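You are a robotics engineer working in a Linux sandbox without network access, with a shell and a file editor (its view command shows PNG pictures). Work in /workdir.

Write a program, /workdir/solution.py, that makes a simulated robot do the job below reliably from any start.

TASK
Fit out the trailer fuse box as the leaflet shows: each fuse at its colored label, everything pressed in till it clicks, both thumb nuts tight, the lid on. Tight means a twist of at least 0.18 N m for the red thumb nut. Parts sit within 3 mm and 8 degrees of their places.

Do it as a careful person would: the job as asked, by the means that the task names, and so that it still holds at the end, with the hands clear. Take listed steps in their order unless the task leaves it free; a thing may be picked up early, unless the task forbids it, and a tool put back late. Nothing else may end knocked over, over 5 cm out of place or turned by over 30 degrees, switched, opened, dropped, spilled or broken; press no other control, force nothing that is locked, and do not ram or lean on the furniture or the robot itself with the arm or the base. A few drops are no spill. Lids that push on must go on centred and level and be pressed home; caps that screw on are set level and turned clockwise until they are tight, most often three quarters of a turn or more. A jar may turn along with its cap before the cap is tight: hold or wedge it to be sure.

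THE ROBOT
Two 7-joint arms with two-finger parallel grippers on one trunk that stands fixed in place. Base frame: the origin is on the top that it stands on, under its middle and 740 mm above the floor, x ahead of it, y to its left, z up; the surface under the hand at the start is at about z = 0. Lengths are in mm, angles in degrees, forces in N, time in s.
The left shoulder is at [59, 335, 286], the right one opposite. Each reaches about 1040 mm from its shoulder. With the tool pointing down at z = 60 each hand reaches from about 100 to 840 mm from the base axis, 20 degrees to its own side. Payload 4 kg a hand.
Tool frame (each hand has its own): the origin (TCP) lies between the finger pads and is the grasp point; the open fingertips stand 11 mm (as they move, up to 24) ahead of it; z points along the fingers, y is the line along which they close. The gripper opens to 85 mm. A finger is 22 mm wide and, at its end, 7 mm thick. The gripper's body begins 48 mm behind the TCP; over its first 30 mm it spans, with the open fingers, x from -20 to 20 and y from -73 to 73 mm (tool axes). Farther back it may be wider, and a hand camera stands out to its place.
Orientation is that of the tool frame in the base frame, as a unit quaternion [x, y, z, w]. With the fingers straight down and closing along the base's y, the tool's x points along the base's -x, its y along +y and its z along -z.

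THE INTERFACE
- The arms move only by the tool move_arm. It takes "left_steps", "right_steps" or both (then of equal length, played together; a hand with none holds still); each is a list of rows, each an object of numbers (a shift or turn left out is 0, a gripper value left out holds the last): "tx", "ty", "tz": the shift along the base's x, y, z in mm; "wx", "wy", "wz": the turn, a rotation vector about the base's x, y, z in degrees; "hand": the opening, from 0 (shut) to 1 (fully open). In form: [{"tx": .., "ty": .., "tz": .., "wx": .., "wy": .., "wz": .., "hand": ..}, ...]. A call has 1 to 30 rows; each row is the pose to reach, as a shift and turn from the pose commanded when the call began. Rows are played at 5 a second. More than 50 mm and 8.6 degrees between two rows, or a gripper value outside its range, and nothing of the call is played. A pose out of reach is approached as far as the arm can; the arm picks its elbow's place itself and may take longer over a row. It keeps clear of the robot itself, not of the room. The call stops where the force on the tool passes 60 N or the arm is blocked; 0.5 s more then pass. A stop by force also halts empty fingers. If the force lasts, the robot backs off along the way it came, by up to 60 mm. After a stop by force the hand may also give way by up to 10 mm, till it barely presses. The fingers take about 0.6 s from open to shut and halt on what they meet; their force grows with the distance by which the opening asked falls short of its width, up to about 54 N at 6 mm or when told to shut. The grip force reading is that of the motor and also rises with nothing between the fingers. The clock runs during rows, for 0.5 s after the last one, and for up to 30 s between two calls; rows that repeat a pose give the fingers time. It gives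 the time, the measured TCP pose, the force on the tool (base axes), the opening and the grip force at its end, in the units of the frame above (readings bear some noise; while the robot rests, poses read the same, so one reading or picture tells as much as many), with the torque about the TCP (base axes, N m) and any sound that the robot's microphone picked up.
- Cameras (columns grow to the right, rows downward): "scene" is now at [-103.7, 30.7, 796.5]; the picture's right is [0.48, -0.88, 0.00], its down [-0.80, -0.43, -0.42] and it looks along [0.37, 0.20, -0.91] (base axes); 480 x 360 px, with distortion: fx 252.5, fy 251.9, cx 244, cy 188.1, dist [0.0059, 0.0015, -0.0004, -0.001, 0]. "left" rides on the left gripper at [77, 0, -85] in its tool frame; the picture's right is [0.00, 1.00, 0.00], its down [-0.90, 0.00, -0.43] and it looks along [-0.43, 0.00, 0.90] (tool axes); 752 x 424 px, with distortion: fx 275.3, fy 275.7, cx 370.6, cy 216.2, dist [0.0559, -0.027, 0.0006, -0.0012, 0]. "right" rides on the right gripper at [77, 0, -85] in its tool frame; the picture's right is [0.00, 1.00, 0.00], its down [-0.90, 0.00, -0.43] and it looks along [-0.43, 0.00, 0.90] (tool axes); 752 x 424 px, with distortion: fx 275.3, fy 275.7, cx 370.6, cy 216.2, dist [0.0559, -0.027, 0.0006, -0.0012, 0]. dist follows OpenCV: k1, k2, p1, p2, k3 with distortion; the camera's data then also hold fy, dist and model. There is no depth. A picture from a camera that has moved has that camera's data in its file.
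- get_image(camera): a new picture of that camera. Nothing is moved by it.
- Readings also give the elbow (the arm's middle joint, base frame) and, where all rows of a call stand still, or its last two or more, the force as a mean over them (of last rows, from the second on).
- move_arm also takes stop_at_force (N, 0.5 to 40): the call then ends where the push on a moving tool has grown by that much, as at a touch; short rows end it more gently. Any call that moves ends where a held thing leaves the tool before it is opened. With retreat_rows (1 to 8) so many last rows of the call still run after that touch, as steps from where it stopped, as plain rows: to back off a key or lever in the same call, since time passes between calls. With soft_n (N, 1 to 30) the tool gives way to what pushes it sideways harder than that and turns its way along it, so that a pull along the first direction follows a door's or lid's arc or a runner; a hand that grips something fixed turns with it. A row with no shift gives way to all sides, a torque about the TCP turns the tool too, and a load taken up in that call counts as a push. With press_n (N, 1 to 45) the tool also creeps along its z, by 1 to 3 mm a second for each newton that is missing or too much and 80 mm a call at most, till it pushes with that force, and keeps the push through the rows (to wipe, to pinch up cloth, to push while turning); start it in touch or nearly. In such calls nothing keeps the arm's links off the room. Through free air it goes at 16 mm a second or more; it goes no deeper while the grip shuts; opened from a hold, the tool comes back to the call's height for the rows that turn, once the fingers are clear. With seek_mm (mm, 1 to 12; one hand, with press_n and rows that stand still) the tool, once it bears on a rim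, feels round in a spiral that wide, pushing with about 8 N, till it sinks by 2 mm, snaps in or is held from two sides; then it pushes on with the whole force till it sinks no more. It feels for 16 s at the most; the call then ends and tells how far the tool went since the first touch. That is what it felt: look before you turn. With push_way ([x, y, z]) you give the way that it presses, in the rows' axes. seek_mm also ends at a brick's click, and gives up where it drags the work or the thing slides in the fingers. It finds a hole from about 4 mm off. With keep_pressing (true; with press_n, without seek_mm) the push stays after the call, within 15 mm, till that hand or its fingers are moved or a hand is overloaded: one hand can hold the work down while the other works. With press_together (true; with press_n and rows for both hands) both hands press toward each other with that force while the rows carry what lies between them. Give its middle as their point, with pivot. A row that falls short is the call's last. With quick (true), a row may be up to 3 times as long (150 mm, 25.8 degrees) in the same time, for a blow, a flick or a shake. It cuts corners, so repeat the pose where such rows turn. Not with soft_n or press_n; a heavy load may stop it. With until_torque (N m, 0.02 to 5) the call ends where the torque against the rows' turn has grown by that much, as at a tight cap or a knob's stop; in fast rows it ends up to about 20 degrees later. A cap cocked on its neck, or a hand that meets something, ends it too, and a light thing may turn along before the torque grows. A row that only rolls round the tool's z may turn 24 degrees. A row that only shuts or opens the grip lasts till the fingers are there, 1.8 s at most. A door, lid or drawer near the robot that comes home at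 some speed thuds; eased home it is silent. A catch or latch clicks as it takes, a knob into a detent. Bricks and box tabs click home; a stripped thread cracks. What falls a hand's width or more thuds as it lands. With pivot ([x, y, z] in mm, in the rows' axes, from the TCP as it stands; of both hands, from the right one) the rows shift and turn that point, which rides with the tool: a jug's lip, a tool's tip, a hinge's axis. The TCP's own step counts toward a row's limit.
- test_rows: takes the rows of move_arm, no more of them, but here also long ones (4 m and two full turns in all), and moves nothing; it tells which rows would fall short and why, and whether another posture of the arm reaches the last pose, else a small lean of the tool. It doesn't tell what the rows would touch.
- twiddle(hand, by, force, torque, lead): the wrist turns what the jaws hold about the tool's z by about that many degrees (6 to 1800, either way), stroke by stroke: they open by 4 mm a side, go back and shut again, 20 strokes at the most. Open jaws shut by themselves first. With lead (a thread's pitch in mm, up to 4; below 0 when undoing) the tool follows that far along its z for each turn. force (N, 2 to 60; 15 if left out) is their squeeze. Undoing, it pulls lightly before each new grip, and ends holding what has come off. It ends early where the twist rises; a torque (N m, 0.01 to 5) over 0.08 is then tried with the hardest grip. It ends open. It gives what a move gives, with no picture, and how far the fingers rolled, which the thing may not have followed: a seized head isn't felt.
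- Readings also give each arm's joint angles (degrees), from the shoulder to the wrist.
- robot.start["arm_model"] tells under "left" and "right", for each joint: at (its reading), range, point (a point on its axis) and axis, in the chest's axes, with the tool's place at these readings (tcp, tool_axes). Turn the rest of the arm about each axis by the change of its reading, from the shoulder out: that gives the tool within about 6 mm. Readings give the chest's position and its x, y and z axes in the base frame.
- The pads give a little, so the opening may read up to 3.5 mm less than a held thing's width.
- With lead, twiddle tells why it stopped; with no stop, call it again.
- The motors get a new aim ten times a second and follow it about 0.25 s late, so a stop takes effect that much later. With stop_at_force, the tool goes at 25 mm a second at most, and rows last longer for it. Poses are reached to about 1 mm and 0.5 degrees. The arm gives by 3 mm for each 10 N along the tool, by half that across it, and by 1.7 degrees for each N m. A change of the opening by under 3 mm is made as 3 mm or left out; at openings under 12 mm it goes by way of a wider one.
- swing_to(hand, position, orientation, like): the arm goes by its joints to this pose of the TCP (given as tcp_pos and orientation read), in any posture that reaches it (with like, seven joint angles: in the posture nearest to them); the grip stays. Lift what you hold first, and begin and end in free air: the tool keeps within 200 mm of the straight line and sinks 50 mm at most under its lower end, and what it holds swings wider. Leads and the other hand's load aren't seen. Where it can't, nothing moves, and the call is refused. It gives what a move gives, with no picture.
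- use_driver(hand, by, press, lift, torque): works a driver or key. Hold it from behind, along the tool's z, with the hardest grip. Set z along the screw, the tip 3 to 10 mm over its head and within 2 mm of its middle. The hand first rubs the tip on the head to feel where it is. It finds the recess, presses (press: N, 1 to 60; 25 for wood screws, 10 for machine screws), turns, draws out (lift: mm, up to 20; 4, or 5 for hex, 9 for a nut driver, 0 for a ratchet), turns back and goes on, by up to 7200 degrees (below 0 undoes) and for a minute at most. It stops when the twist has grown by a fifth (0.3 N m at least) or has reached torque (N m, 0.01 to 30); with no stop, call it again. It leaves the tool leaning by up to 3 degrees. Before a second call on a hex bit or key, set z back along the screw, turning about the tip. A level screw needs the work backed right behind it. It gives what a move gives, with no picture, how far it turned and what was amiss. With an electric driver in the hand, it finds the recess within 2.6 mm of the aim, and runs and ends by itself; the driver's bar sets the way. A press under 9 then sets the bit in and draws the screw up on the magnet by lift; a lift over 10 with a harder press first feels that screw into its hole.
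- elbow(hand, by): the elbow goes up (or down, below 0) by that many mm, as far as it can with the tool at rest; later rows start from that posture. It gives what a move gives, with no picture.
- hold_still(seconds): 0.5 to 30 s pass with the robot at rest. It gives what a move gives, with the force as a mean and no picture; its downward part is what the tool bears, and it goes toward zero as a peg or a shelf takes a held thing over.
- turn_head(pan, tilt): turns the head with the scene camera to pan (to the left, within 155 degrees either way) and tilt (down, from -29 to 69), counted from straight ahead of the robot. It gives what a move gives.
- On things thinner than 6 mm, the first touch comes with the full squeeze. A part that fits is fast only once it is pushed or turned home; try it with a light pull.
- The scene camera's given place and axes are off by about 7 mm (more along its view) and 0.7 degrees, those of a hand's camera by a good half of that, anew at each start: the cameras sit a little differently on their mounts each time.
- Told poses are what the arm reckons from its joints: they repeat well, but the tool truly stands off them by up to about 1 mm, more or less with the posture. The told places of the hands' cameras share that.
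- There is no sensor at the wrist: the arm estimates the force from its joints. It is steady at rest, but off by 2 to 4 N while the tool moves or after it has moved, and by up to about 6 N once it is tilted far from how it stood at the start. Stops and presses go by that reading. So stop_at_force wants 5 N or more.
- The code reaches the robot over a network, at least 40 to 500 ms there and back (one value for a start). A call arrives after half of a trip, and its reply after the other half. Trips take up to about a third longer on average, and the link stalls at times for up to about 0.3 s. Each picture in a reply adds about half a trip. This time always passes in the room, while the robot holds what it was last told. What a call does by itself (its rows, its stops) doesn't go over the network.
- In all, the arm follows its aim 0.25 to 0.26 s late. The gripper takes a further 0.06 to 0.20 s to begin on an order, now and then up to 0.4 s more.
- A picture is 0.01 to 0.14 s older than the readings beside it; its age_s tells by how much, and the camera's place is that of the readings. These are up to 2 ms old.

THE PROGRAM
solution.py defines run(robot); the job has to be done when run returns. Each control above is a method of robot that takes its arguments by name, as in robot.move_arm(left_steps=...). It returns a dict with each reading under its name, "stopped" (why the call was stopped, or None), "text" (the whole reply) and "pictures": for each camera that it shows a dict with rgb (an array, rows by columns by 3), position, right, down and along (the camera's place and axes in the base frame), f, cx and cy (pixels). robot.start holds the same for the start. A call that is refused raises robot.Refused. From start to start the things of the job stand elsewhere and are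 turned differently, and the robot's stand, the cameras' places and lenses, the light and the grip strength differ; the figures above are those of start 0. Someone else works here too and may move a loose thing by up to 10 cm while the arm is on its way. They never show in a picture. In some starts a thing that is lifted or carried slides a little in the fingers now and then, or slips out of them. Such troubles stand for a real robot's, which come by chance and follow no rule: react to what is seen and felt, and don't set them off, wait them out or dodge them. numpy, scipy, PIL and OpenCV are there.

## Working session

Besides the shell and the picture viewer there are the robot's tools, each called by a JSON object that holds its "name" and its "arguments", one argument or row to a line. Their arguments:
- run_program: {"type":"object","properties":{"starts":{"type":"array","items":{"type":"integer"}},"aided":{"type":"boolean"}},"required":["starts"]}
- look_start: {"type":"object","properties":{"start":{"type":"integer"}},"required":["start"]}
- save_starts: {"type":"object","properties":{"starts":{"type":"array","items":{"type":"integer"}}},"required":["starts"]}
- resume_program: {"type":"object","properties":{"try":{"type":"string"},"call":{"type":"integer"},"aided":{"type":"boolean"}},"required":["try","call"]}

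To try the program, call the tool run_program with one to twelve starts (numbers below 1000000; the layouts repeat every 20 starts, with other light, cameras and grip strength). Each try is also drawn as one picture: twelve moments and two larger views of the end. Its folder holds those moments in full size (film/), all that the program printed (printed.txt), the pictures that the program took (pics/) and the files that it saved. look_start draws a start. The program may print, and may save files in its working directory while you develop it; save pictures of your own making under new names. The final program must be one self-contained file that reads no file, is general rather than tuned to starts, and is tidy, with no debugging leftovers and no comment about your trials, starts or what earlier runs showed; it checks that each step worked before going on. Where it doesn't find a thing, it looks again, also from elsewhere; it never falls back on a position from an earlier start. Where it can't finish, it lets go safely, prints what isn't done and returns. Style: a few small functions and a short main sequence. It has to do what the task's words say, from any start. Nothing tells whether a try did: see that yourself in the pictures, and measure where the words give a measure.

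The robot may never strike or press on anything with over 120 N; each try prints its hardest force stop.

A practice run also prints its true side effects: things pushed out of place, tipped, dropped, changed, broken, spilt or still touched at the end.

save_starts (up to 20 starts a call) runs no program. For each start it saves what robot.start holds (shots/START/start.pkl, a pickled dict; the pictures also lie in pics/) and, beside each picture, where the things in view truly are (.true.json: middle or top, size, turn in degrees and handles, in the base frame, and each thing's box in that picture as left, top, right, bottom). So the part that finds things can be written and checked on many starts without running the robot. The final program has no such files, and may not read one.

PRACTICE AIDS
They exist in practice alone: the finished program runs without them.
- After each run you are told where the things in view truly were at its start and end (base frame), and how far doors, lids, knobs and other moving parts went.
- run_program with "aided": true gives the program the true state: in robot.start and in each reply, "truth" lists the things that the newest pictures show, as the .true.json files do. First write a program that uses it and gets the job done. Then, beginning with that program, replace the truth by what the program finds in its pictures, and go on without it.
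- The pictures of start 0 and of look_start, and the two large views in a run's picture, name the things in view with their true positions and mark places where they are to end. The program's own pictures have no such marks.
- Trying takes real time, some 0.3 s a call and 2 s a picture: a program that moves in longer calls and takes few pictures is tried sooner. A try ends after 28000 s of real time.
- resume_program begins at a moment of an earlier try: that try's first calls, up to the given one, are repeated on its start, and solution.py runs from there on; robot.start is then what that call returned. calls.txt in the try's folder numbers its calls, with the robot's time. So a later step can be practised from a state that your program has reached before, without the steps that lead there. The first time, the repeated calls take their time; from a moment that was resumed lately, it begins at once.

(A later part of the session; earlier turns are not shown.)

{"name": "run_program", "arguments": {
  "starts": [0,1,2,3,4,5,6,7,8,9],
  "aided": true
}}

```text
start 0: the program crashed; ended at 76 s after 28 calls; force stops 0; side effects: none; picture: runs/011_start0/film.png
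truly, at the start (base frame, mm): main fuse middle [207.0, -10.0, 29.0], turned 0.0 degrees; green blade fuse middle [260.0, -116.0, 27.0], turned -90.0 degrees; yellow blade fuse middle [305.0, -70.0, 27.0], turned -90.0 degrees; circuit breaker middle [305.0, -162.0, 32.0], turned -90.0 degrees; orange blade fuse middle [347.0, 69.0, 5.0], turned 92.0 degrees; blue blade fuse middle [410.0, -9.0, 5.0], turned 178.0 degrees; red blade fuse middle [260.0, -24.0, 27.0], turned -90.0 degrees; orange blade fuse middle [305.0, 22.0, 27.0], turned -90.0 degrees; yellow blade fuse middle [260.0, -70.0, 27.0], turned -90.0 degrees; green blade fuse middle [305.0, -116.0, 27.0], turned -90.0 degrees; circuit breaker middle [260.0, -162.0, 32.0], turned -90.0 degrees; plug-in relay middle [385.0, -240.0, 14.0], turned -127.0 degrees; turn signal flasher middle [423.0, -130.0, 14.0], turned -4.0 degrees; plug-in relay middle [417.0, -69.0, 14.0], turned -15.0 degrees; plug-in relay middle [398.0, 166.0, 14.0], turned -31.0 degrees; red thumb nut middle [207.0, -100.0, 32.0], turned -90.0 degrees
truly, at the end (base frame, mm): main fuse middle [207.0, -10.0, 29.0], turned 0.0 degrees; green blade fuse middle [260.0, -116.0, 27.0], turned -90.0 degrees; yellow blade fuse middle [305.0, -70.0, 27.0], turned -90.0 degrees; circuit breaker middle [305.0, -162.0, 32.0], turned -90.0 degrees; orange blade fuse middle [347.0, 69.0, 5.0], turned 92.0 degrees; blue blade fuse middle [410.0, -9.0, 5.0], turned 178.0 degrees; red blade fuse middle [260.0, -24.0, 27.0], turned -90.0 degrees; orange blade fuse middle [305.0, 22.0, 27.0], turned -90.0 degrees; yellow blade fuse middle [260.0, -70.0, 27.0], turned -90.0 degrees; green blade fuse middle [305.0, -116.0, 27.0], turned -90.0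 degrees; circuit breaker middle [260.0, -162.0, 32.0], turned -90.0 degrees; plug-in relay middle [385.0, -240.0, 14.0], turned -127.0 degrees; turn signal flasher middle [423.0, -130.0, 14.0], turned -4.0 degrees; plug-in relay middle [417.0, -69.0, 14.0], turned -15.0 degrees; plug-in relay middle [398.0, 166.0, 14.0], turned -31.0 degrees; red thumb nut middle [207.0, -100.0, 32.0], turned -90.0 degrees
Traceback (most recent call last):
  File "solution.py", line 659, in run
    TAG[0]='cal'; W=look_round(b,a,apply(b.box,(0,-30,0)),170,3)
                    ~~~~~~~~~~^^^^^^^^^^^^^^^^^^^^^^^^^^^^^^^^^^
  File "solution.py", line 584, in look_round
    travel(bench, arm, min(choices, key=cost)[1])
    ~~~~~~^^^^^^^^^^^^^^^^^^^^^^^^^^^^^^^^^^^^^^^
  File "solution.py", line 643, in travel
    try: _travel(bench,arm,goal,opening)
         ~~~~~~~^^^^^^^^^^^^^^^^^^^^^^^^
  File "solution.py", line 552, in travel
    raise Trouble("the arm fell short")
<run_path>.Trouble: the arm fell short

start 1: the program crashed; ended at 71 s after 28 calls; force stops 0; side effects: none; picture: runs/011_start1/film.png
truly, at the start (base frame, mm): main fuse middle [207.0, -10.0, 29.0], turned 0.0 degrees; green blade fuse middle [260.0, -116.0, 27.0], turned -90.0 degrees; yellow blade fuse middle [305.0, -70.0, 27.0], turned -90.0 degrees; circuit breaker middle [305.0, -162.0, 32.0], turned -90.0 degrees; orange blade fuse middle [252.0, 117.0, 9.0], turned 0.0 degrees; blue blade fuse middle [305.0, -24.0, 27.0], turned -90.0 degrees; red blade fuse middle [260.0, -24.0, 27.0], turned -90.0 degrees; orange blade fuse middle [392.0, 140.0, 5.0], turned 152.0 degrees; yellow blade fuse middle [260.0, -70.0, 27.0], turned -90.0 degrees; green blade fuse middle [305.0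, -116.0, 27.0], turned -90.0 degrees; circuit breaker middle [260.0, -162.0, 32.0], turned -90.0 degrees; plug-in relay middle [320.0, -240.0, 14.0], turned 127.0 degrees; turn signal flasher middle [151.0, -185.0, 14.0], turned -76.0 degrees; plug-in relay middle [129.0, 74.0, 14.0], turned -33.0 degrees; plug-in relay middle [302.0, 87.0, 18.0], turned 87.0 degrees; red thumb nut middle [207.0, -100.0, 32.0], turned -90.0 degrees
truly, at the end (base frame, mm): main fuse middle [207.0, -10.0, 29.0], turned 0.0 degrees; green blade fuse middle [260.0, -116.0, 27.0], turned -90.0 degrees; yellow blade fuse middle [305.0, -70.0, 27.0], turned -90.0 degrees; circuit breaker middle [305.0, -162.0, 32.0], turned -90.0 degrees; orange blade fuse middle [252.0, 117.0, 9.0], turned 0.0 degrees; blue blade fuse middle [305.0, -24.0, 27.0], turned -90.0 degrees; red blade fuse middle [260.0, -24.0, 27.0], turned -90.0 degrees; orange blade fuse middle [392.0, 140.0, 5.0], turned 152.0 degrees; yellow blade fuse middle [260.0, -70.0, 27.0], turned -90.0 degrees; green blade fuse middle [305.0, -116.0, 27.0], turned -90.0 degrees; circuit breaker middle [260.0, -162.0, 32.0], turned -90.0 degrees; plug-in relay middle [320.0, -240.0, 14.0], turned 127.0 degrees; turn signal flasher middle [151.0, -185.0, 14.0], turned -76.0 degrees; plug-in relay middle [129.0, 74.0, 14.0], turned -33.0 degrees; plug-in relay middle [302.0, 87.0, 18.0], turned 87.0 degrees; red thumb nut middle [207.0, -100.0, 32.0], turned -90.0 degrees
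Traceback (most recent call last):
  File "solution.py", line 659, in run
    TAG[0]='cal'; W=look_round(b,a,apply(b.box,(0,-30,0)),170,3)
                    ~~~~~~~~~~^^^^^^^^^^^^^^^^^^^^^^^^^^^^^^^^^^
  File "solution.py", line 584, in look_round
    travel(bench, arm, min(choices, key=cost)[1])
    ~~~~~~^^^^^^^^^^^^^^^^^^^^^^^^^^^^^^^^^^^^^^^
  File "solution.py", line 643, in travel
    try: _travel(bench,arm,goal,opening)
         ~~~~~~~^^^^^^^^^^^^^^^^^^^^^^^^
  File "solution.py", line 552, in travel
    raise Trouble("the arm fell short")
<run_path>.Trouble: the arm fell short

start 2: the program crashed; ended at 69 s after 27 calls; force stops 0; side effects: none; picture: runs/011_start2/film.png
truly, at the start (base frame, mm): main fuse middle [307.0, -10.0, 29.0], turned 0.0 degrees; green blade fuse middle [360.0, -116.0, 27.0], turned -90.0 degrees; yellow blade fuse middle [405.0, -70.0, 27.0], turned -90.0 degrees; circuit breaker middle [405.0, -162.0, 32.0], turned -90.0 degrees; orange blade fuse middle [360.0, 22.0, 27.0], turned -90.0 degrees; blue blade fuse middle [614.0, -24.0, 5.0], turned 122.0 degrees; red blade fuse middle [360.0, -24.0, 27.0], turned -90.0 degrees; orange blade fuse middle [485.0, 188.0, 5.0], turned -98.0 degrees; yellow blade fuse middle [360.0, -70.0, 27.0], turned -90.0 degrees; green blade fuse middle [405.0, -116.0, 27.0], turned -90.0 degrees; circuit breaker middle [360.0, -162.0, 32.0], turned -90.0 degrees; plug-in relay middle [543.0, 3.0, 14.0], turned 127.0 degrees; turn signal flasher middle [251.0, -86.0, 14.0], turned -69.0 degrees; plug-in relay middle [356.0, 97.0, 18.0], turned 88.0 degrees; plug-in relay middle [340.0, -222.0, 14.0], turned -52.0 degrees; red thumb nut middle [307.0, -100.0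, 32.0], turned -90.0 degrees
truly, at the end (base frame, mm): main fuse middle [307.0, -10.0, 29.0], turned 0.0 degrees; green blade fuse middle [360.0, -116.0, 27.0], turned -90.0 degrees; yellow blade fuse middle [405.0, -70.0, 27.0], turned -90.0 degrees; circuit breaker middle [405.0, -162.0, 32.0], turned -90.0 degrees; orange blade fuse middle [360.0, 22.0, 27.0], turned -90.0 degrees; blue blade fuse middle [614.0, -24.0, 5.0], turned 122.0 degrees; red blade fuse middle [360.0, -24.0, 27.0], turned -90.0 degrees; orange blade fuse middle [485.0, 188.0, 5.0], turned -98.0 degrees; yellow blade fuse middle [360.0, -70.0, 27.0], turned -90.0 degrees; green blade fuse middle [405.0, -116.0, 27.0], turned -90.0 degrees; circuit breaker middle [360.0, -162.0, 32.0], turned -90.0 degrees; plug-in relay middle [543.0, 3.0, 14.0], turned 127.0 degrees; turn signal flasher middle [251.0, -86.0, 14.0], turned -69.0 degrees; plug-in relay middle [356.0, 97.0, 18.0], turned 88.0 degrees; plug-in relay middle [340.0, -222.0, 14.0], turned -52.0 degrees; red thumb nut middle [307.0, -100.0, 32.0], turned -90.0 degrees
Traceback (most recent call last):
  File "solution.py", line 659, in run
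    TAG[0]='cal'; W=look_round(b,a,apply(b.box,(0,-30,0)),170,3)
                    ~~~~~~~~~~^^^^^^^^^^^^^^^^^^^^^^^^^^^^^^^^^^
  File "solution.py", line 584, in look_round
    travel(bench, arm, min(choices, key=cost)[1])
    ~~~~~~^^^^^^^^^^^^^^^^^^^^^^^^^^^^^^^^^^^^^^^
  File "solution.py", line 643, in travel
    try: _travel(bench,arm,goal,opening)
         ~~~~~~~^^^^^^^^^^^^^^^^^^^^^^^^
  File "solution.py", line 552, in travel
    raise Trouble("the arm fell short")
<run_path>.Trouble: the arm fell short

start 3: the program crashed; ended at 65 s after 27 calls; force stops 0; side effects: none; picture: runs/011_start3/film.png
truly, at the start (base frame, mm): main fuse middle [307.0, -10.0, 29.0], turned 0.0 degrees; green blade fuse middle [360.0, -116.0, 27.0], turned -90.0 degrees; yellow blade fuse middle [405.0, -70.0, 27.0], turned -90.0 degrees; circuit breaker middle [405.0, -162.0, 32.0], turned -90.0 degrees; orange blade fuse middle [389.0, 77.0, 7.0], turned 43.0 degrees; blue blade fuse middle [462.0, -45.0, 20.0], turned 90.0 degrees; red blade fuse middle [360.0, -24.0, 27.0], turned -90.0 degrees; orange blade fuse middle [487.0, 141.0, 5.0], turned 67.0 degrees; yellow blade fuse middle [360.0, -70.0, 27.0], turned -90.0 degrees; green blade fuse middle [640.0, -43.0, 5.0], turned 15.0 degrees; circuit breaker middle [360.0, -162.0, 32.0], turned -90.0 degrees; plug-in relay middle [254.0, -66.0, 14.0], turned 66.0 degrees; turn signal flasher middle [214.0, 47.0, 14.0], turned 115.0 degrees; plug-in relay middle [397.0, -243.0, 14.0], turned -29.0 degrees; plug-in relay middle [303.0, 89.0, 18.0], turned -93.0 degrees; red thumb nut middle [307.0, -100.0, 32.0], turned -90.0 degrees
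truly, at the end (base frame, mm): main fuse middle [307.0, -10.0, 29.0], turned 0.0 degrees; green blade fuse middle [360.0, -116.0, 27.0], turned -90.0 degrees; yellow blade fuse middle [405.0, -70.0, 27.0], turned -90.0 degrees; circuit breaker middle [405.0, -162.0, 32.0], turned -90.0 degrees; orange blade fuse middle [389.0, 77.0, 7.0], turned 43.0 degrees; blue blade fuse middle [462.0, -45.0, 20.0], turned 90.0 degrees; red blade fuse middle [360.0, -24.0, 27.0], turned -90.0 degrees; orange blade fuse middle [487.0, 141.0, 5.0], turned 67.0 degrees; yellow blade fuse middle [360.0, -70.0, 27.0], turned -90.0 degrees; green blade fuse middle [640.0, -43.0, 5.0], turned 15.0 degrees; circuit breaker middle [360.0, -162.0, 32.0], turned -90.0 degrees; plug-in relay middle [254.0, -66.0, 14.0], turned 66.0 degrees; turn signal flasher middle [214.0, 47.0, 14.0], turned 115.0 degrees; plug-in relay middle [397.0, -243.0, 14.0], turned -29.0 degrees; plug-in relay middle [303.0, 89.0, 18.0], turned -93.0 degrees; red thumb nut middle [307.0, -100.0, 32.0], turned -90.0 degrees
Traceback (most recent call last):
  File "solution.py", line 659, in run
    TAG[0]='cal'; W=look_round(b,a,apply(b.box,(0,-30,0)),170,3)
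                    ~~~~~~~~~~^^^^^^^^^^^^^^^^^^^^^^^^^^^^^^^^^^
  File "solution.py", line 584, in look_round
    travel(bench, arm, min(choices, key=cost)[1])
    ~~~~~~^^^^^^^^^^^^^^^^^^^^^^^^^^^^^^^^^^^^^^^
  File "solution.py", line 643, in travel
    try: _travel(bench,arm,goal,opening)
         ~~~~~~~^^^^^^^^^^^^^^^^^^^^^^^^
  File "solution.py", line 552, in travel
    raise Trouble("the arm fell short")
<run_path>.Trouble: the arm fell short

start 4: the program crashed; ended at 72 s after 28 calls; force stops 0; side effects: none; picture: runs/011_start4/film.png
truly, at the start (base frame, mm): main fuse middle [206.0, -21.0, 29.0], turned -2.0 degrees; green blade fuse middle [255.0, -129.0, 27.0], turned -92.0 degrees; yellow blade fuse middle [301.0, -85.0, 27.0], turned -92.0 degrees; circuit breaker middle [298.0, -177.0, 32.0], turned -92.0 degrees; orange blade fuse middle [260.0, 9.0, 27.0], turned -92.0 degrees; blue blade fuse middle [303.0, -39.0, 27.0], turned -92.0 degrees; red blade fuse middle [258.0, -37.0, 27.0], turned -92.0 degrees; orange blade fuse middle [250.0, 87.0, 9.0], turned -58.0 degrees; yellow blade fuse middle [256.0, -83.0, 27.0], turned -92.0 degrees; green blade fuse middle [299.0, -131.0, 27.0], turned -92.0 degrees; circuit breaker middle [253.0, -175.0, 32.0], turned -92.0 degrees; plug-in relay middle [437.0, -171.0, 14.0], turned 174.0 degrees; turn signal flasher middle [338.0, 69.0, 14.0], turned 180.0 degrees; plug-in relay middle [118.0, 51.0, 14.0], turned 119.0 degrees; plug-in relay middle [126.0, 101.0, 14.0], turned 75.0 degrees; red thumb nut middle [202.0, -111.0, 32.0], turned -92.0 degrees
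truly, at the end (base frame, mm): main fuse middle [206.0, -21.0, 29.0], turned -2.0 degrees; green blade fuse middle [255.0, -129.0, 27.0], turned -92.0 degrees; yellow blade fuse middle [301.0, -85.0, 27.0], turned -92.0 degrees; circuit breaker middle [298.0, -177.0, 32.0], turned -92.0 degrees; orange blade fuse middle [260.0, 9.0, 27.0], turned -92.0 degrees; blue blade fuse middle [303.0, -39.0, 27.0], turned -92.0 degrees; red blade fuse middle [258.0, -37.0, 27.0], turned -92.0 degrees; orange blade fuse middle [250.0, 87.0, 9.0], turned -58.0 degrees; yellow blade fuse middle [256.0, -83.0, 27.0], turned -92.0 degrees; green blade fuse middle [299.0, -131.0, 27.0], turned -92.0 degrees; circuit breaker middle [253.0, -175.0, 32.0], turned -92.0 degrees; plug-in relay middle [437.0, -171.0, 14.0], turned 174.0 degrees; turn signal flasher middle [338.0, 69.0, 14.0], turned 180.0 degrees; plug-in relay middle [118.0, 51.0, 14.0], turned 119.0 degrees; plug-in relay middle [126.0, 101.0, 14.0], turned 75.0 degrees; red thumb nut middle [202.0, -111.0, 32.0], turned -92.0 degrees
Traceback (most recent call last):
  File "solution.py", line 659, in run
    TAG[0]='cal'; W=look_round(b,a,apply(b.box,(0,-30,0)),170,3)
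                    ~~~~~~~~~~^^^^^^^^^^^^^^^^^^^^^^^^^^^^^^^^^^
  File "solution.py", line 584, in look_round
    travel(bench, arm, min(choices, key=cost)[1])
    ~~~~~~^^^^^^^^^^^^^^^^^^^^^^^^^^^^^^^^^^^^^^^
  File "solution.py", line 643, in travel
    try: _travel(bench,arm,goal,opening)
         ~~~~~~~^^^^^^^^^^^^^^^^^^^^^^^^
  File "solution.py", line 552, in travel
    raise Trouble("the arm fell short")
<run_path>.Trouble: the arm fell short

start 5: the program crashed; ended at 74 s after 28 calls; force stops 0; side effects: none; picture: runs/011_start5/film.png
truly, at the start (base frame, mm): main fuse middle [307.0, -60.0, 29.0], turned 0.0 degrees; green blade fuse middle [360.0, -166.0, 27.0], turned -90.0 degrees; yellow blade fuse middle [405.0, -120.0, 27.0], turned -90.0 degrees; circuit breaker middle [405.0, -212.0, 32.0], turned -90.0 degrees; orange blade fuse middle [364.0, 92.0, 12.0], turned -74.0 degrees; blue blade fuse middle [463.0, -27.0, 21.0], turned 97.0 degrees; red blade fuse middle [360.0, -74.0, 27.0], turned -90.0 degrees; orange blade fuse middle [434.0, 45.0, 9.0], turned -163.0 degrees; yellow blade fuse middle [360.0, -120.0, 27.0], turned -90.0 degrees; green blade fuse middle [610.0, -138.0, 5.0], turned 154.0 degrees; circuit breaker middle [360.0, -212.0, 32.0], turned -90.0 degrees; plug-in relay middle [443.0, -276.0, 14.0], turned 22.0 degrees; turn signal flasher middle [237.0, -155.0, 14.0], turned 62.0 degrees; plug-in relay middle [467.0, 215.0, 14.0], turned -61.0 degrees; plug-in relay middle [444.0, 126.0, 17.0], turned 0.0 degrees; red thumb nut middle [307.0, -150.0, 32.0], turned -90.0 degrees
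truly, at the end (base frame, mm): main fuse middle [307.0, -60.0, 29.0], turned 0.0 degrees; green blade fuse middle [360.0, -166.0, 27.0], turned -90.0 degrees; yellow blade fuse middle [405.0, -120.0, 27.0], turned -90.0 degrees; circuit breaker middle [405.0, -212.0, 32.0], turned -90.0 degrees; orange blade fuse middle [364.0, 92.0, 12.0], turned -74.0 degrees; blue blade fuse middle [463.0, -27.0, 21.0], turned 97.0 degrees; red blade fuse middle [360.0, -74.0, 27.0], turned -90.0 degrees; orange blade fuse middle [434.0, 45.0, 9.0], turned -163.0 degrees; yellow blade fuse middle [360.0, -120.0, 27.0], turned -90.0 degrees; green blade fuse middle [610.0, -138.0, 5.0], turned 154.0 degrees; circuit breaker middle [360.0, -212.0, 32.0], turned -90.0 degrees; plug-in relay middle [443.0, -276.0, 14.0], turned 22.0 degrees; turn signal flasher middle [237.0, -155.0, 14.0], turned 62.0 degrees; plug-in relay middle [467.0, 215.0, 14.0], turned -61.0 degrees; plug-in relay middle [444.0, 126.0, 17.0], turned 0.0 degrees; red thumb nut middle [307.0, -150.0, 32.0], turned -90.0 degrees
Traceback (most recent call last):
  File "solution.py", line 659, in run
    TAG[0]='cal'; W=look_round(b,a,apply(b.box,(0,-30,0)),170,3)
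                    ~~~~~~~~~~^^^^^^^^^^^^^^^^^^^^^^^^^^^^^^^^^^
  File "solution.py", line 584, in look_round
    travel(bench, arm, min(choices, key=cost)[1])
    ~~~~~~^^^^^^^^^^^^^^^^^^^^^^^^^^^^^^^^^^^^^^^
  File "solution.py", line 643, in travel
    try: _travel(bench,arm,goal,opening)
         ~~~~~~~^^^^^^^^^^^^^^^^^^^^^^^^
  File "solution.py", line 552, in travel
    raise Trouble("the arm fell short")
<run_path>.Trouble: the arm fell short

start 6: the program crashed; ended at 68 s after 27 calls; force stops 0; side effects: none; picture: runs/011_start6/film.png
truly, at the start (base frame, mm): main fuse middle [307.0, -10.0, 29.0], turned 0.0 degrees; green blade fuse middle [360.0, -116.0, 27.0], turned -90.0 degrees; yellow blade fuse middle [405.0, -70.0, 27.0], turned -90.0 degrees; circuit breaker middle [405.0, -162.0, 32.0], turned -90.0 degrees; orange blade fuse middle [367.0, 70.0, 5.0], turned -2.0 degrees; blue blade fuse middle [582.0, 21.0, 5.0], turned -52.0 degrees; red blade fuse middle [360.0, -24.0, 27.0], turned -90.0 degrees; orange blade fuse middle [489.0, 82.0, 5.0], turned -26.0 degrees; yellow blade fuse middle [360.0, -70.0, 27.0], turned -90.0 degrees; green blade fuse middle [405.0, -116.0, 27.0], turned -90.0 degrees; circuit breaker middle [360.0, -162.0, 32.0], turned -90.0 degrees; plug-in relay middle [240.0, 71.0, 14.0], turned 56.0 degrees; turn signal flasher middle [549.0, -62.0, 14.0], turned 145.0 degrees; plug-in relay middle [469.0, 265.0, 14.0], turned -177.0 degrees; plug-in relay middle [382.0, -242.0, 14.0], turned 89.0 degrees; red thumb nut middle [307.0, -100.0, 32.0], turned -90.0 degrees
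truly, at the end (base frame, mm): main fuse middle [307.0, -10.0, 29.0], turned 0.0 degrees; green blade fuse middle [360.0, -116.0, 27.0], turned -90.0 degrees; yellow blade fuse middle [405.0, -70.0, 27.0], turned -90.0 degrees; circuit breaker middle [405.0, -162.0, 32.0], turned -90.0 degrees; orange blade fuse middle [367.0, 70.0, 5.0], turned -2.0 degrees; blue blade fuse middle [582.0, 21.0, 5.0], turned -52.0 degrees; red blade fuse middle [360.0, -24.0, 27.0], turned -90.0 degrees; orange blade fuse middle [489.0, 82.0, 5.0], turned -26.0 degrees; yellow blade fuse middle [360.0, -70.0, 27.0], turned -90.0 degrees; green blade fuse middle [405.0, -116.0, 27.0], turned -90.0 degrees; circuit breaker middle [360.0, -162.0, 32.0], turned -90.0 degrees; plug-in relay middle [240.0, 71.0, 14.0], turned 56.0 degrees; turn signal flasher middle [549.0, -62.0, 14.0], turned 145.0 degrees; plug-in relay middle [469.0, 265.0, 14.0], turned -177.0 degrees; plug-in relay middle [382.0, -242.0, 14.0], turned 89.0 degrees; red thumb nut middle [307.0, -100.0, 32.0], turned -90.0 degrees
Traceback (most recent call last):
  File "solution.py", line 659, in run
    TAG[0]='cal'; W=look_round(b,a,apply(b.box,(0,-30,0)),170,3)
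                    ~~~~~~~~~~^^^^^^^^^^^^^^^^^^^^^^^^^^^^^^^^^^
  File "solution.py", line 584, in look_round
    travel(bench, arm, min(choices, key=cost)[1])
    ~~~~~~^^^^^^^^^^^^^^^^^^^^^^^^^^^^^^^^^^^^^^^
  File "solution.py", line 643, in travel
    try: _travel(bench,arm,goal,opening)
         ~~~~~~~^^^^^^^^^^^^^^^^^^^^^^^^
  File "solution.py", line 552, in travel
    raise Trouble("the arm fell short")
<run_path>.Trouble: the arm fell short

start 7: the program crashed; ended at 73 s after 27 calls; force stops 0; side effects: none; picture: runs/011_start7/film.png
truly, at the start (base frame, mm): main fuse middle [307.0, -10.0, 29.0], turned 0.0 degrees; green blade fuse middle [360.0, -116.0, 27.0], turned -90.0 degrees; yellow blade fuse middle [405.0, -70.0, 27.0], turned -90.0 degrees; circuit breaker middle [405.0, -162.0, 32.0], turned -90.0 degrees; orange blade fuse middle [392.0, 78.0, 7.0], turned -93.0 degrees; blue blade fuse middle [405.0, -24.0, 27.0], turned -90.0 degrees; red blade fuse middle [360.0, -24.0, 27.0], turned -90.0 degrees; orange blade fuse middle [488.0, 80.0, 5.0], turned -107.0 degrees; yellow blade fuse middle [360.0, -70.0, 27.0], turned -90.0 degrees; green blade fuse middle [405.0, -116.0, 27.0], turned -90.0 degrees; circuit breaker middle [360.0, -162.0, 32.0], turned -90.0 degrees; plug-in relay middle [311.0, -216.0, 14.0], turned 13.0 degrees; turn signal flasher middle [541.0, -92.0, 14.0], turned -12.0 degrees; plug-in relay middle [351.0, 140.0, 18.0], turned -51.0 degrees; plug-in relay middle [247.0, -82.0, 14.0], turned 6.0 degrees; red thumb nut middle [307.0, -100.0, 32.0], turned -90.0 degrees
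truly, at the end (base frame, mm): main fuse middle [307.0, -10.0, 29.0], turned 0.0 degrees; green blade fuse middle [360.0, -116.0, 27.0], turned -90.0 degrees; yellow blade fuse middle [405.0, -70.0, 27.0], turned -90.0 degrees; circuit breaker middle [405.0, -162.0, 32.0], turned -90.0 degrees; orange blade fuse middle [392.0, 78.0, 7.0], turned -93.0 degrees; blue blade fuse middle [405.0, -24.0, 27.0], turned -90.0 degrees; red blade fuse middle [360.0, -24.0, 27.0], turned -90.0 degrees; orange blade fuse middle [488.0, 80.0, 5.0], turned -107.0 degrees; yellow blade fuse middle [360.0, -70.0, 27.0], turned -90.0 degrees; green blade fuse middle [405.0, -116.0, 27.0], turned -90.0 degrees; circuit breaker middle [360.0, -162.0, 32.0], turned -90.0 degrees; plug-in relay middle [311.0, -216.0, 14.0], turned 13.0 degrees; turn signal flasher middle [541.0, -92.0, 14.0], turned -12.0 degrees; plug-in relay middle [351.0, 140.0, 18.0], turned -51.0 degrees; plug-in relay middle [247.0, -82.0, 14.0], turned 6.0 degrees; red thumb nut middle [307.0, -100.0, 32.0], turned -90.0 degrees
Traceback (most recent call last):
  File "solution.py", line 659, in run
    TAG[0]='cal'; W=look_round(b,a,apply(b.box,(0,-30,0)),170,3)
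                    ~~~~~~~~~~^^^^^^^^^^^^^^^^^^^^^^^^^^^^^^^^^^
  File "solution.py", line 584, in look_round
    travel(bench, arm, min(choices, key=cost)[1])
    ~~~~~~^^^^^^^^^^^^^^^^^^^^^^^^^^^^^^^^^^^^^^^
  File "solution.py", line 643, in travel
    try: _travel(bench,arm,goal,opening)
         ~~~~~~~^^^^^^^^^^^^^^^^^^^^^^^^
  File "solution.py", line 552, in travel
    raise Trouble("the arm fell short")
<run_path>.Trouble: the arm fell short

start 8: the program crashed; ended at 62 s after 20 calls; force stops 0; side effects: none; picture: runs/011_start8/film.png
truly, at the start (base frame, mm): main fuse middle [212.0, -395.0, 29.0], turned 17.0 degrees; green blade fuse middle [293.0, -480.0, 27.0], turned -73.0 degrees; yellow blade fuse middle [370.0, -393.0, 19.0], turned -73.0 degrees; circuit breaker middle [350.0, -511.0, 32.0], turned -73.0 degrees; orange blade fuse middle [341.0, -235.0, 5.0], turned 88.0 degrees; blue blade fuse middle [523.0, -358.0, 5.0], turned 132.0 degrees; red blade fuse middle [267.0, -392.0, 27.0], turned -73.0 degrees; orange blade fuse middle [500.0, -225.0, 5.0], turned 64.0 degrees; yellow blade fuse middle [280.0, -436.0, 27.0], turned -73.0 degrees; green blade fuse middle [337.0, -467.0, 27.0], turned -73.0 degrees; circuit breaker middle [307.0, -524.0, 32.0], turned -73.0 degrees; plug-in relay middle [448.0, -448.0, 14.0], turned -148.0 degrees; turn signal flasher middle [422.0, -571.0, 15.0], turned -117.0 degrees; plug-in relay middle [468.0, -217.0, 14.0], turned -34.0 degrees; plug-in relay middle [452.0, -82.0, 14.0], turned -153.0 degrees; red thumb nut middle [238.0, -481.0, 32.0], turned -73.0 degrees
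truly, at the end (base frame, mm): main fuse middle [212.0, -395.0, 29.0], turned 17.0 degrees; green blade fuse middle [293.0, -480.0, 27.0], turned -73.0 degrees; yellow blade fuse middle [370.0, -393.0, 19.0], turned -73.0 degrees; circuit breaker middle [350.0, -511.0, 32.0], turned -73.0 degrees; orange blade fuse middle [341.0, -235.0, 5.0], turned 88.0 degrees; blue blade fuse middle [523.0, -358.0, 5.0], turned 132.0 degrees; red blade fuse middle [267.0, -392.0, 27.0], turned -73.0 degrees; orange blade fuse middle [500.0, -225.0, 5.0], turned 64.0 degrees; yellow blade fuse middle [280.0, -436.0, 27.0], turned -73.0 degrees; green blade fuse middle [337.0, -467.0, 27.0], turned -73.0 degrees; circuit breaker middle [307.0, -524.0, 32.0], turned -73.0 degrees; plug-in relay middle [448.0, -448.0, 14.0], turned -148.0 degrees; turn signal flasher middle [422.0, -571.0, 15.0], turned -117.0 degrees; plug-in relay middle [468.0, -217.0, 14.0], turned -34.0 degrees; plug-in relay middle [452.0, -82.0, 14.0], turned -153.0 degrees; red thumb nut middle [238.0, -481.0, 32.0], turned -73.0 degrees
Traceback (most recent call last):
  File "solution.py", line 659, in run
    TAG[0]='cal'; W=look_round(b,a,apply(b.box,(0,-30,0)),170,3)
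                    ~~~~~~~~~~^^^^^^^^^^^^^^^^^^^^^^^^^^^^^^^^^^
  File "solution.py", line 584, in look_round
    travel(bench, arm, min(choices, key=cost)[1])
    ~~~~~~^^^^^^^^^^^^^^^^^^^^^^^^^^^^^^^^^^^^^^^
  File "solution.py", line 643, in travel
    try: _travel(bench,arm,goal,opening)
         ~~~~~~~^^^^^^^^^^^^^^^^^^^^^^^^
  File "solution.py", line 552, in travel
    raise Trouble("the arm fell short")
<run_path>.Trouble: the arm fell short

start 9: the program crashed; ended at 59 s after 21 calls; force stops 0; side effects: none; picture: runs/011_start9/film.png
truly, at the start (base frame, mm): main fuse middle [307.0, -410.0, 29.0], turned 0.0 degrees; green blade fuse middle [360.0, -516.0, 27.0], turned -90.0 degrees; yellow blade fuse middle [405.0, -470.0, 27.0], turned -90.0 degrees; circuit breaker middle [405.0, -562.0, 32.0], turned -90.0 degrees; orange blade fuse middle [360.0, -378.0, 27.0], turned -90.0 degrees; blue blade fuse middle [538.0, -392.0, 5.0], turned 174.0 degrees; red blade fuse middle [360.0, -424.0, 27.0], turned -90.0 degrees; orange blade fuse middle [410.0, -328.0, 6.0], turned -144.0 degrees; yellow blade fuse middle [360.0, -470.0, 27.0], turned -90.0 degrees; green blade fuse middle [459.0, -492.0, 19.0], turned 90.0 degrees; circuit breaker middle [360.0, -562.0, 32.0], turned -90.0 degrees; plug-in relay middle [246.0, -598.0, 14.0], turned 146.0 degrees; turn signal flasher middle [212.0, -432.0, 14.0], turned 7.0 degrees; plug-in relay middle [230.0, -157.0, 14.0], turned -109.0 degrees; plug-in relay middle [317.0, -658.0, 14.0], turned -139.0 degrees; red thumb nut middle [307.0, -500.0, 32.0], turned -90.0 degrees
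truly, at the end (base frame, mm): main fuse middle [307.0, -410.0, 29.0], turned 0.0 degrees; green blade fuse middle [360.0, -516.0, 27.0], turned -90.0 degrees; yellow blade fuse middle [405.0, -470.0, 27.0], turned -90.0 degrees; circuit breaker middle [405.0, -562.0, 32.0], turned -90.0 degrees; orange blade fuse middle [360.0, -378.0, 27.0], turned -90.0 degrees; blue blade fuse middle [538.0, -392.0, 5.0], turned 174.0 degrees; red blade fuse middle [360.0, -424.0, 27.0], turned -90.0 degrees; orange blade fuse middle [410.0, -328.0, 6.0], turned -144.0 degrees; yellow blade fuse middle [360.0, -470.0, 27.0], turned -90.0 degrees; green blade fuse middle [459.0, -492.0, 19.0], turned 90.0 degrees; circuit breaker middle [360.0, -562.0, 32.0], turned -90.0 degrees; plug-in relay middle [246.0, -598.0, 14.0], turned 146.0 degrees; turn signal flasher middle [212.0, -432.0, 14.0], turned 7.0 degrees; plug-in relay middle [230.0, -157.0, 14.0], turned -109.0 degrees; plug-in relay middle [317.0, -658.0, 14.0], turned -139.0 degrees; red thumb nut middle [307.0, -500.0, 32.0], turned -90.0 degrees
Traceback (most recent call last):
  File "solution.py", line 659, in run
    TAG[0]='cal'; W=look_round(b,a,apply(b.box,(0,-30,0)),170,3)
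                    ~~~~~~~~~~^^^^^^^^^^^^^^^^^^^^^^^^^^^^^^^^^^
  File "solution.py", line 584, in look_round
    travel(bench, arm, min(choices, key=cost)[1])
    ~~~~~~^^^^^^^^^^^^^^^^^^^^^^^^^^^^^^^^^^^^^^^
  File "solution.py", line 643, in travel
    try: _travel(bench,arm,goal,opening)
         ~~~~~~~^^^^^^^^^^^^^^^^^^^^^^^^
  File "solution.py", line 552, in travel
    raise Trouble("the arm fell short")
<run_path>.Trouble: the arm fell short
```

```bash
cd /workdir; for d in runs/011*; do echo $d; grep -v '^ ' $d/log.txt | grep -v '^plug\|^rack\|blade\|^turn\|^fuse box'; done; grep -c ELBOW runs/011*/log.txt | tr '\n' ' '; cat runs/011_start0/log.txt | cut -c1-200 | head -40
```

```text
runs/011_start0
['(256.0,271.0,0.0 y0.0)', '(282.9,-68.1,0.0 y-0.2)', '(434.3,248.1,0.0 y0.2)']
left (249.8,270.5,-0.0 y0.0) [3.7, -3.09, -5.91, -0.19, 0.44, 0.06]
wall 64.25955963134766
runs/011_start1
['(253.0,271.0,0.0 y0.0)', '(285.0,-66.7,0.0 y0.0)', '(441.9,232.5,-0.0 y0.4)']
left (250.4,271.1,-0.0 y-0.0) [-2.93, -1.6, -4.99, 0.06, 0.28, 0.02]
wall 56.473374366760254
runs/011_start2
['(355.0,268.0,0.0 y0.0)', '(384.7,-71.7,0.0 y1.0)', '(537.7,256.3,0.0 y1.8)']
left (349.5,269.5,0.0 y0.1) [-0.33, 0.56, 2.75, 0.14, -0.41, -0.09]
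wall 54.96558690071106
runs/011_start3
['(352.0,271.0,0.0 y0.0)', '(383.3,-69.9,0.0 y-1.3)', '(537.1,245.3,0.0 y-0.4)']
left (349.7,270.7,0.1 y0.5) [2.6, 0.1, 3.86, -0.11, -0.05, -1.08]
wall 57.43442678451538
runs/011_start4
['(253.0,271.0,0.0 y0.0)', '(281.2,-83.0,0.0 y-3.0)', '(400.8,349.4,0.0 y-10.9)']
left (249.0,271.0,-0.0 y-0.1) [4.03, 6.71, -3.46, 0.56, -0.01, -0.21]
wall 62.2493052482605
runs/011_start5
['(349.0,220.0,0.0 y0.0)', '(366.5,-126.4,0.0 y12.0)', '(531.8,192.0,0.0 y-0.8)']
left (349.3,219.4,0.1 y-0.1) [0.42, -0.61, -0.28, 0.02, -0.06, 0.21]
wall 59.693198919296265
runs/011_start6
['(349.0,265.0,0.0 y0.0)', '(383.2,-71.0,0.0 y0.1)', '(530.5,273.5,0.0 y-0.7)']
left (349.6,269.9,0.0 y0.1) [3.76, 3.28, -0.86, -0.1, 0.05, -0.08]
wall 60.0271270275116
runs/011_start7
['(349.0,268.0,0.0 y0.0)', '(383.3,-70.6,0.0 y-0.1)', '(534.0,237.1,-0.0 y-2.1)']
left (348.4,270.0,0.0 y0.1) [0.15, 1.27, -0.59, 0.03, -0.12, -0.0]
wall 59.60559916496277
runs/011_start8
['(346.0,-29.0,0.0 y0.0)', '(303.5,-432.0,0.0 y17.0)', '(532.9,-50.2,0.0 y-0.8)']
wall 48.67173910140991
runs/011_start9
['(346.0,-128.0,0.0 y0.0)', '(382.5,-468.7,0.0 y0.3)', '(526.8,-149.3,0.0 y2.7)']
wall 47.791818618774414
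runs/011_start0/log.txt:0 runs/011_start1/log.txt:0 runs/011_start2/log.txt:0 runs/011_start3/log.txt:0 runs/011_start4/log.txt:0 runs/011_start5/log.txt:0 runs/011_start6/log.txt:0 runs/011_start7/log.txt:0 runs/011_start8/log.txt:0 runs/011_start9/log.txt:0   left 4.1 (330.0,150.0,380.0 y-90.0) err [ 0.5 -0.5  0.2  0.1 -0.1  0.2] sw 4 [-34.   1.  92.   0.  87.  56.] [ -0.   3. -36.  91.   2.  87.  54.] 
  left 9.1 (330.0,150.0,380.0 y90.0) err [-0.2  0.  -0.4 -0.1 -0.1  0.1] sw 3 [ -34.    1.   92.   -0.   87. -124.] [   8.    2.  -27.   91.    1.   87. -125.] 
  left 12.5 (330.0,450.0,380.0 y90.0) err [-0.6 -0.4  0.3 -0.1 -0.1 -0. ] sw 1 [ 24.  -2.  95.  -0.  87. -66.] [-20.  -3.   4.  96.   0.  87. -66.] 
  left 17.1 (330.0,450.0,380.0 y-90.0) err [ 0.2  0.3 -0.4 -0.1 -0.1  0.2] sw 46 [ 24.  -2.  95.   0.  87. 114.] [ 77. -28.  65.  97.  26.  95.  78.] 
  left 21.2 (290.0,600.0,330.0 y-10.0) err [-0.1 -0.4 -0.2  0.   0.2  0. ] sw 28 [50.  6. 95.  0. 78. 60.] [ 65. -20.  95.  97.  20.  82.  38.] 
  right 25.8 (330.0,-150.0,380.0 y90.0) err [-0.3 -0.1 -0.2 -0.2  0.1 -0. ] sw -9 [ 34.   1.  92.  -0.  87. -56.] [-24.   6. -63.  90.   6.  87.  50.] 
  right 30.9 (330.0,-150.0,380.0 y-90.0) err [-0.2  0.1 -0.1 -0.  -0.   0.2] sw -2 [ 34.   1.  92.   0.  87. 124.] [  10.    2.  -24.   91.    1.   87. -124.] 
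  right 34.6 (330.0,-450.0,380.0 y-90.0) err [-0.3 -0.4  0.4 -0.  -0.   0.2] sw -2 [-24.  -2.  95.   0.  87.  66.] [-19.  -3.   5.  96.   0.  87. -66.] 
  right 39.1 (330.0,-450.0,380.0 y90.0) err [ 0.1 -0.3 -0.1  0.2 -0.2 -0.2] sw -49 [ -24.   -2.   95.   -0.   87. -114.] [ 79. -30.  64.  97.  27.  96.  75.] 
  right 43.1 (290.0,-600.0,330.0 y10.0) err [-0.3  0.2 -0.4  0.1 -0.1  0.2] sw -32 [-50.   6.  95.  -0.  78. -60.] [ 64. -23.  92.  97.  23.  83.  35.] 
['(256.0,271.0,0.0 y0.0)', '(282.9,-68.1,0.0 y-0.2)', '(434.3,248.1,0.0 y0.2)']
  left 51.8 (256.0,241.0,170.0 y-80.0) err [-0.3  0.3  0.2 -0.2 -0.  -0. ] sw 16 [-24.  -0. 137.   0.  44.  56.] [111. -13.  78. 138.  17.  46.  35.] 
  left 55.2 (256.0,241.0,170.0 y20.0) err [ 0.5 -0.6  0.2  0.1  0.   0. ] sw 2 [-24.  -0. 137.  -0.  44. -44.] [ 64.  -2.  39. 137.   1.  44. -45.] 
  left 58.9 (256.0,241.0,170.0 y120.0) err [-0.3 -0.7 -0.4 -0.1 -0.1  0.2] sw 2 [ -24.   -0.  137.   -0.   44. -144.] [  57.   -1.   32.  138.    1.   44. -145.] 
left (249.8,270.5,-0.0 y0.0) [3.7, -3.09, -5.91, -0.19, 0.44, 0.06]
  left 68.8 (290.0,600.0,330.0 y-10.0) err [ 0.  -0.9  0.1 -0.  -0.2  0. ] sw -9 [50.  6. 95.  0. 78. 60.] [-2.  8. 55. 97. -7. 79. 68.] 
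  right 75.8 (256.0,241.0,170.0 y140.0) err [ 256.4 -298.7  123.7    0.4   -0.2  -43.2] sw -64 [ 71.  46.  61.  -0.  72. -69.] [175. -51.  96.  69.  52.  98.  32.] 
wall 64.25955963134766
```

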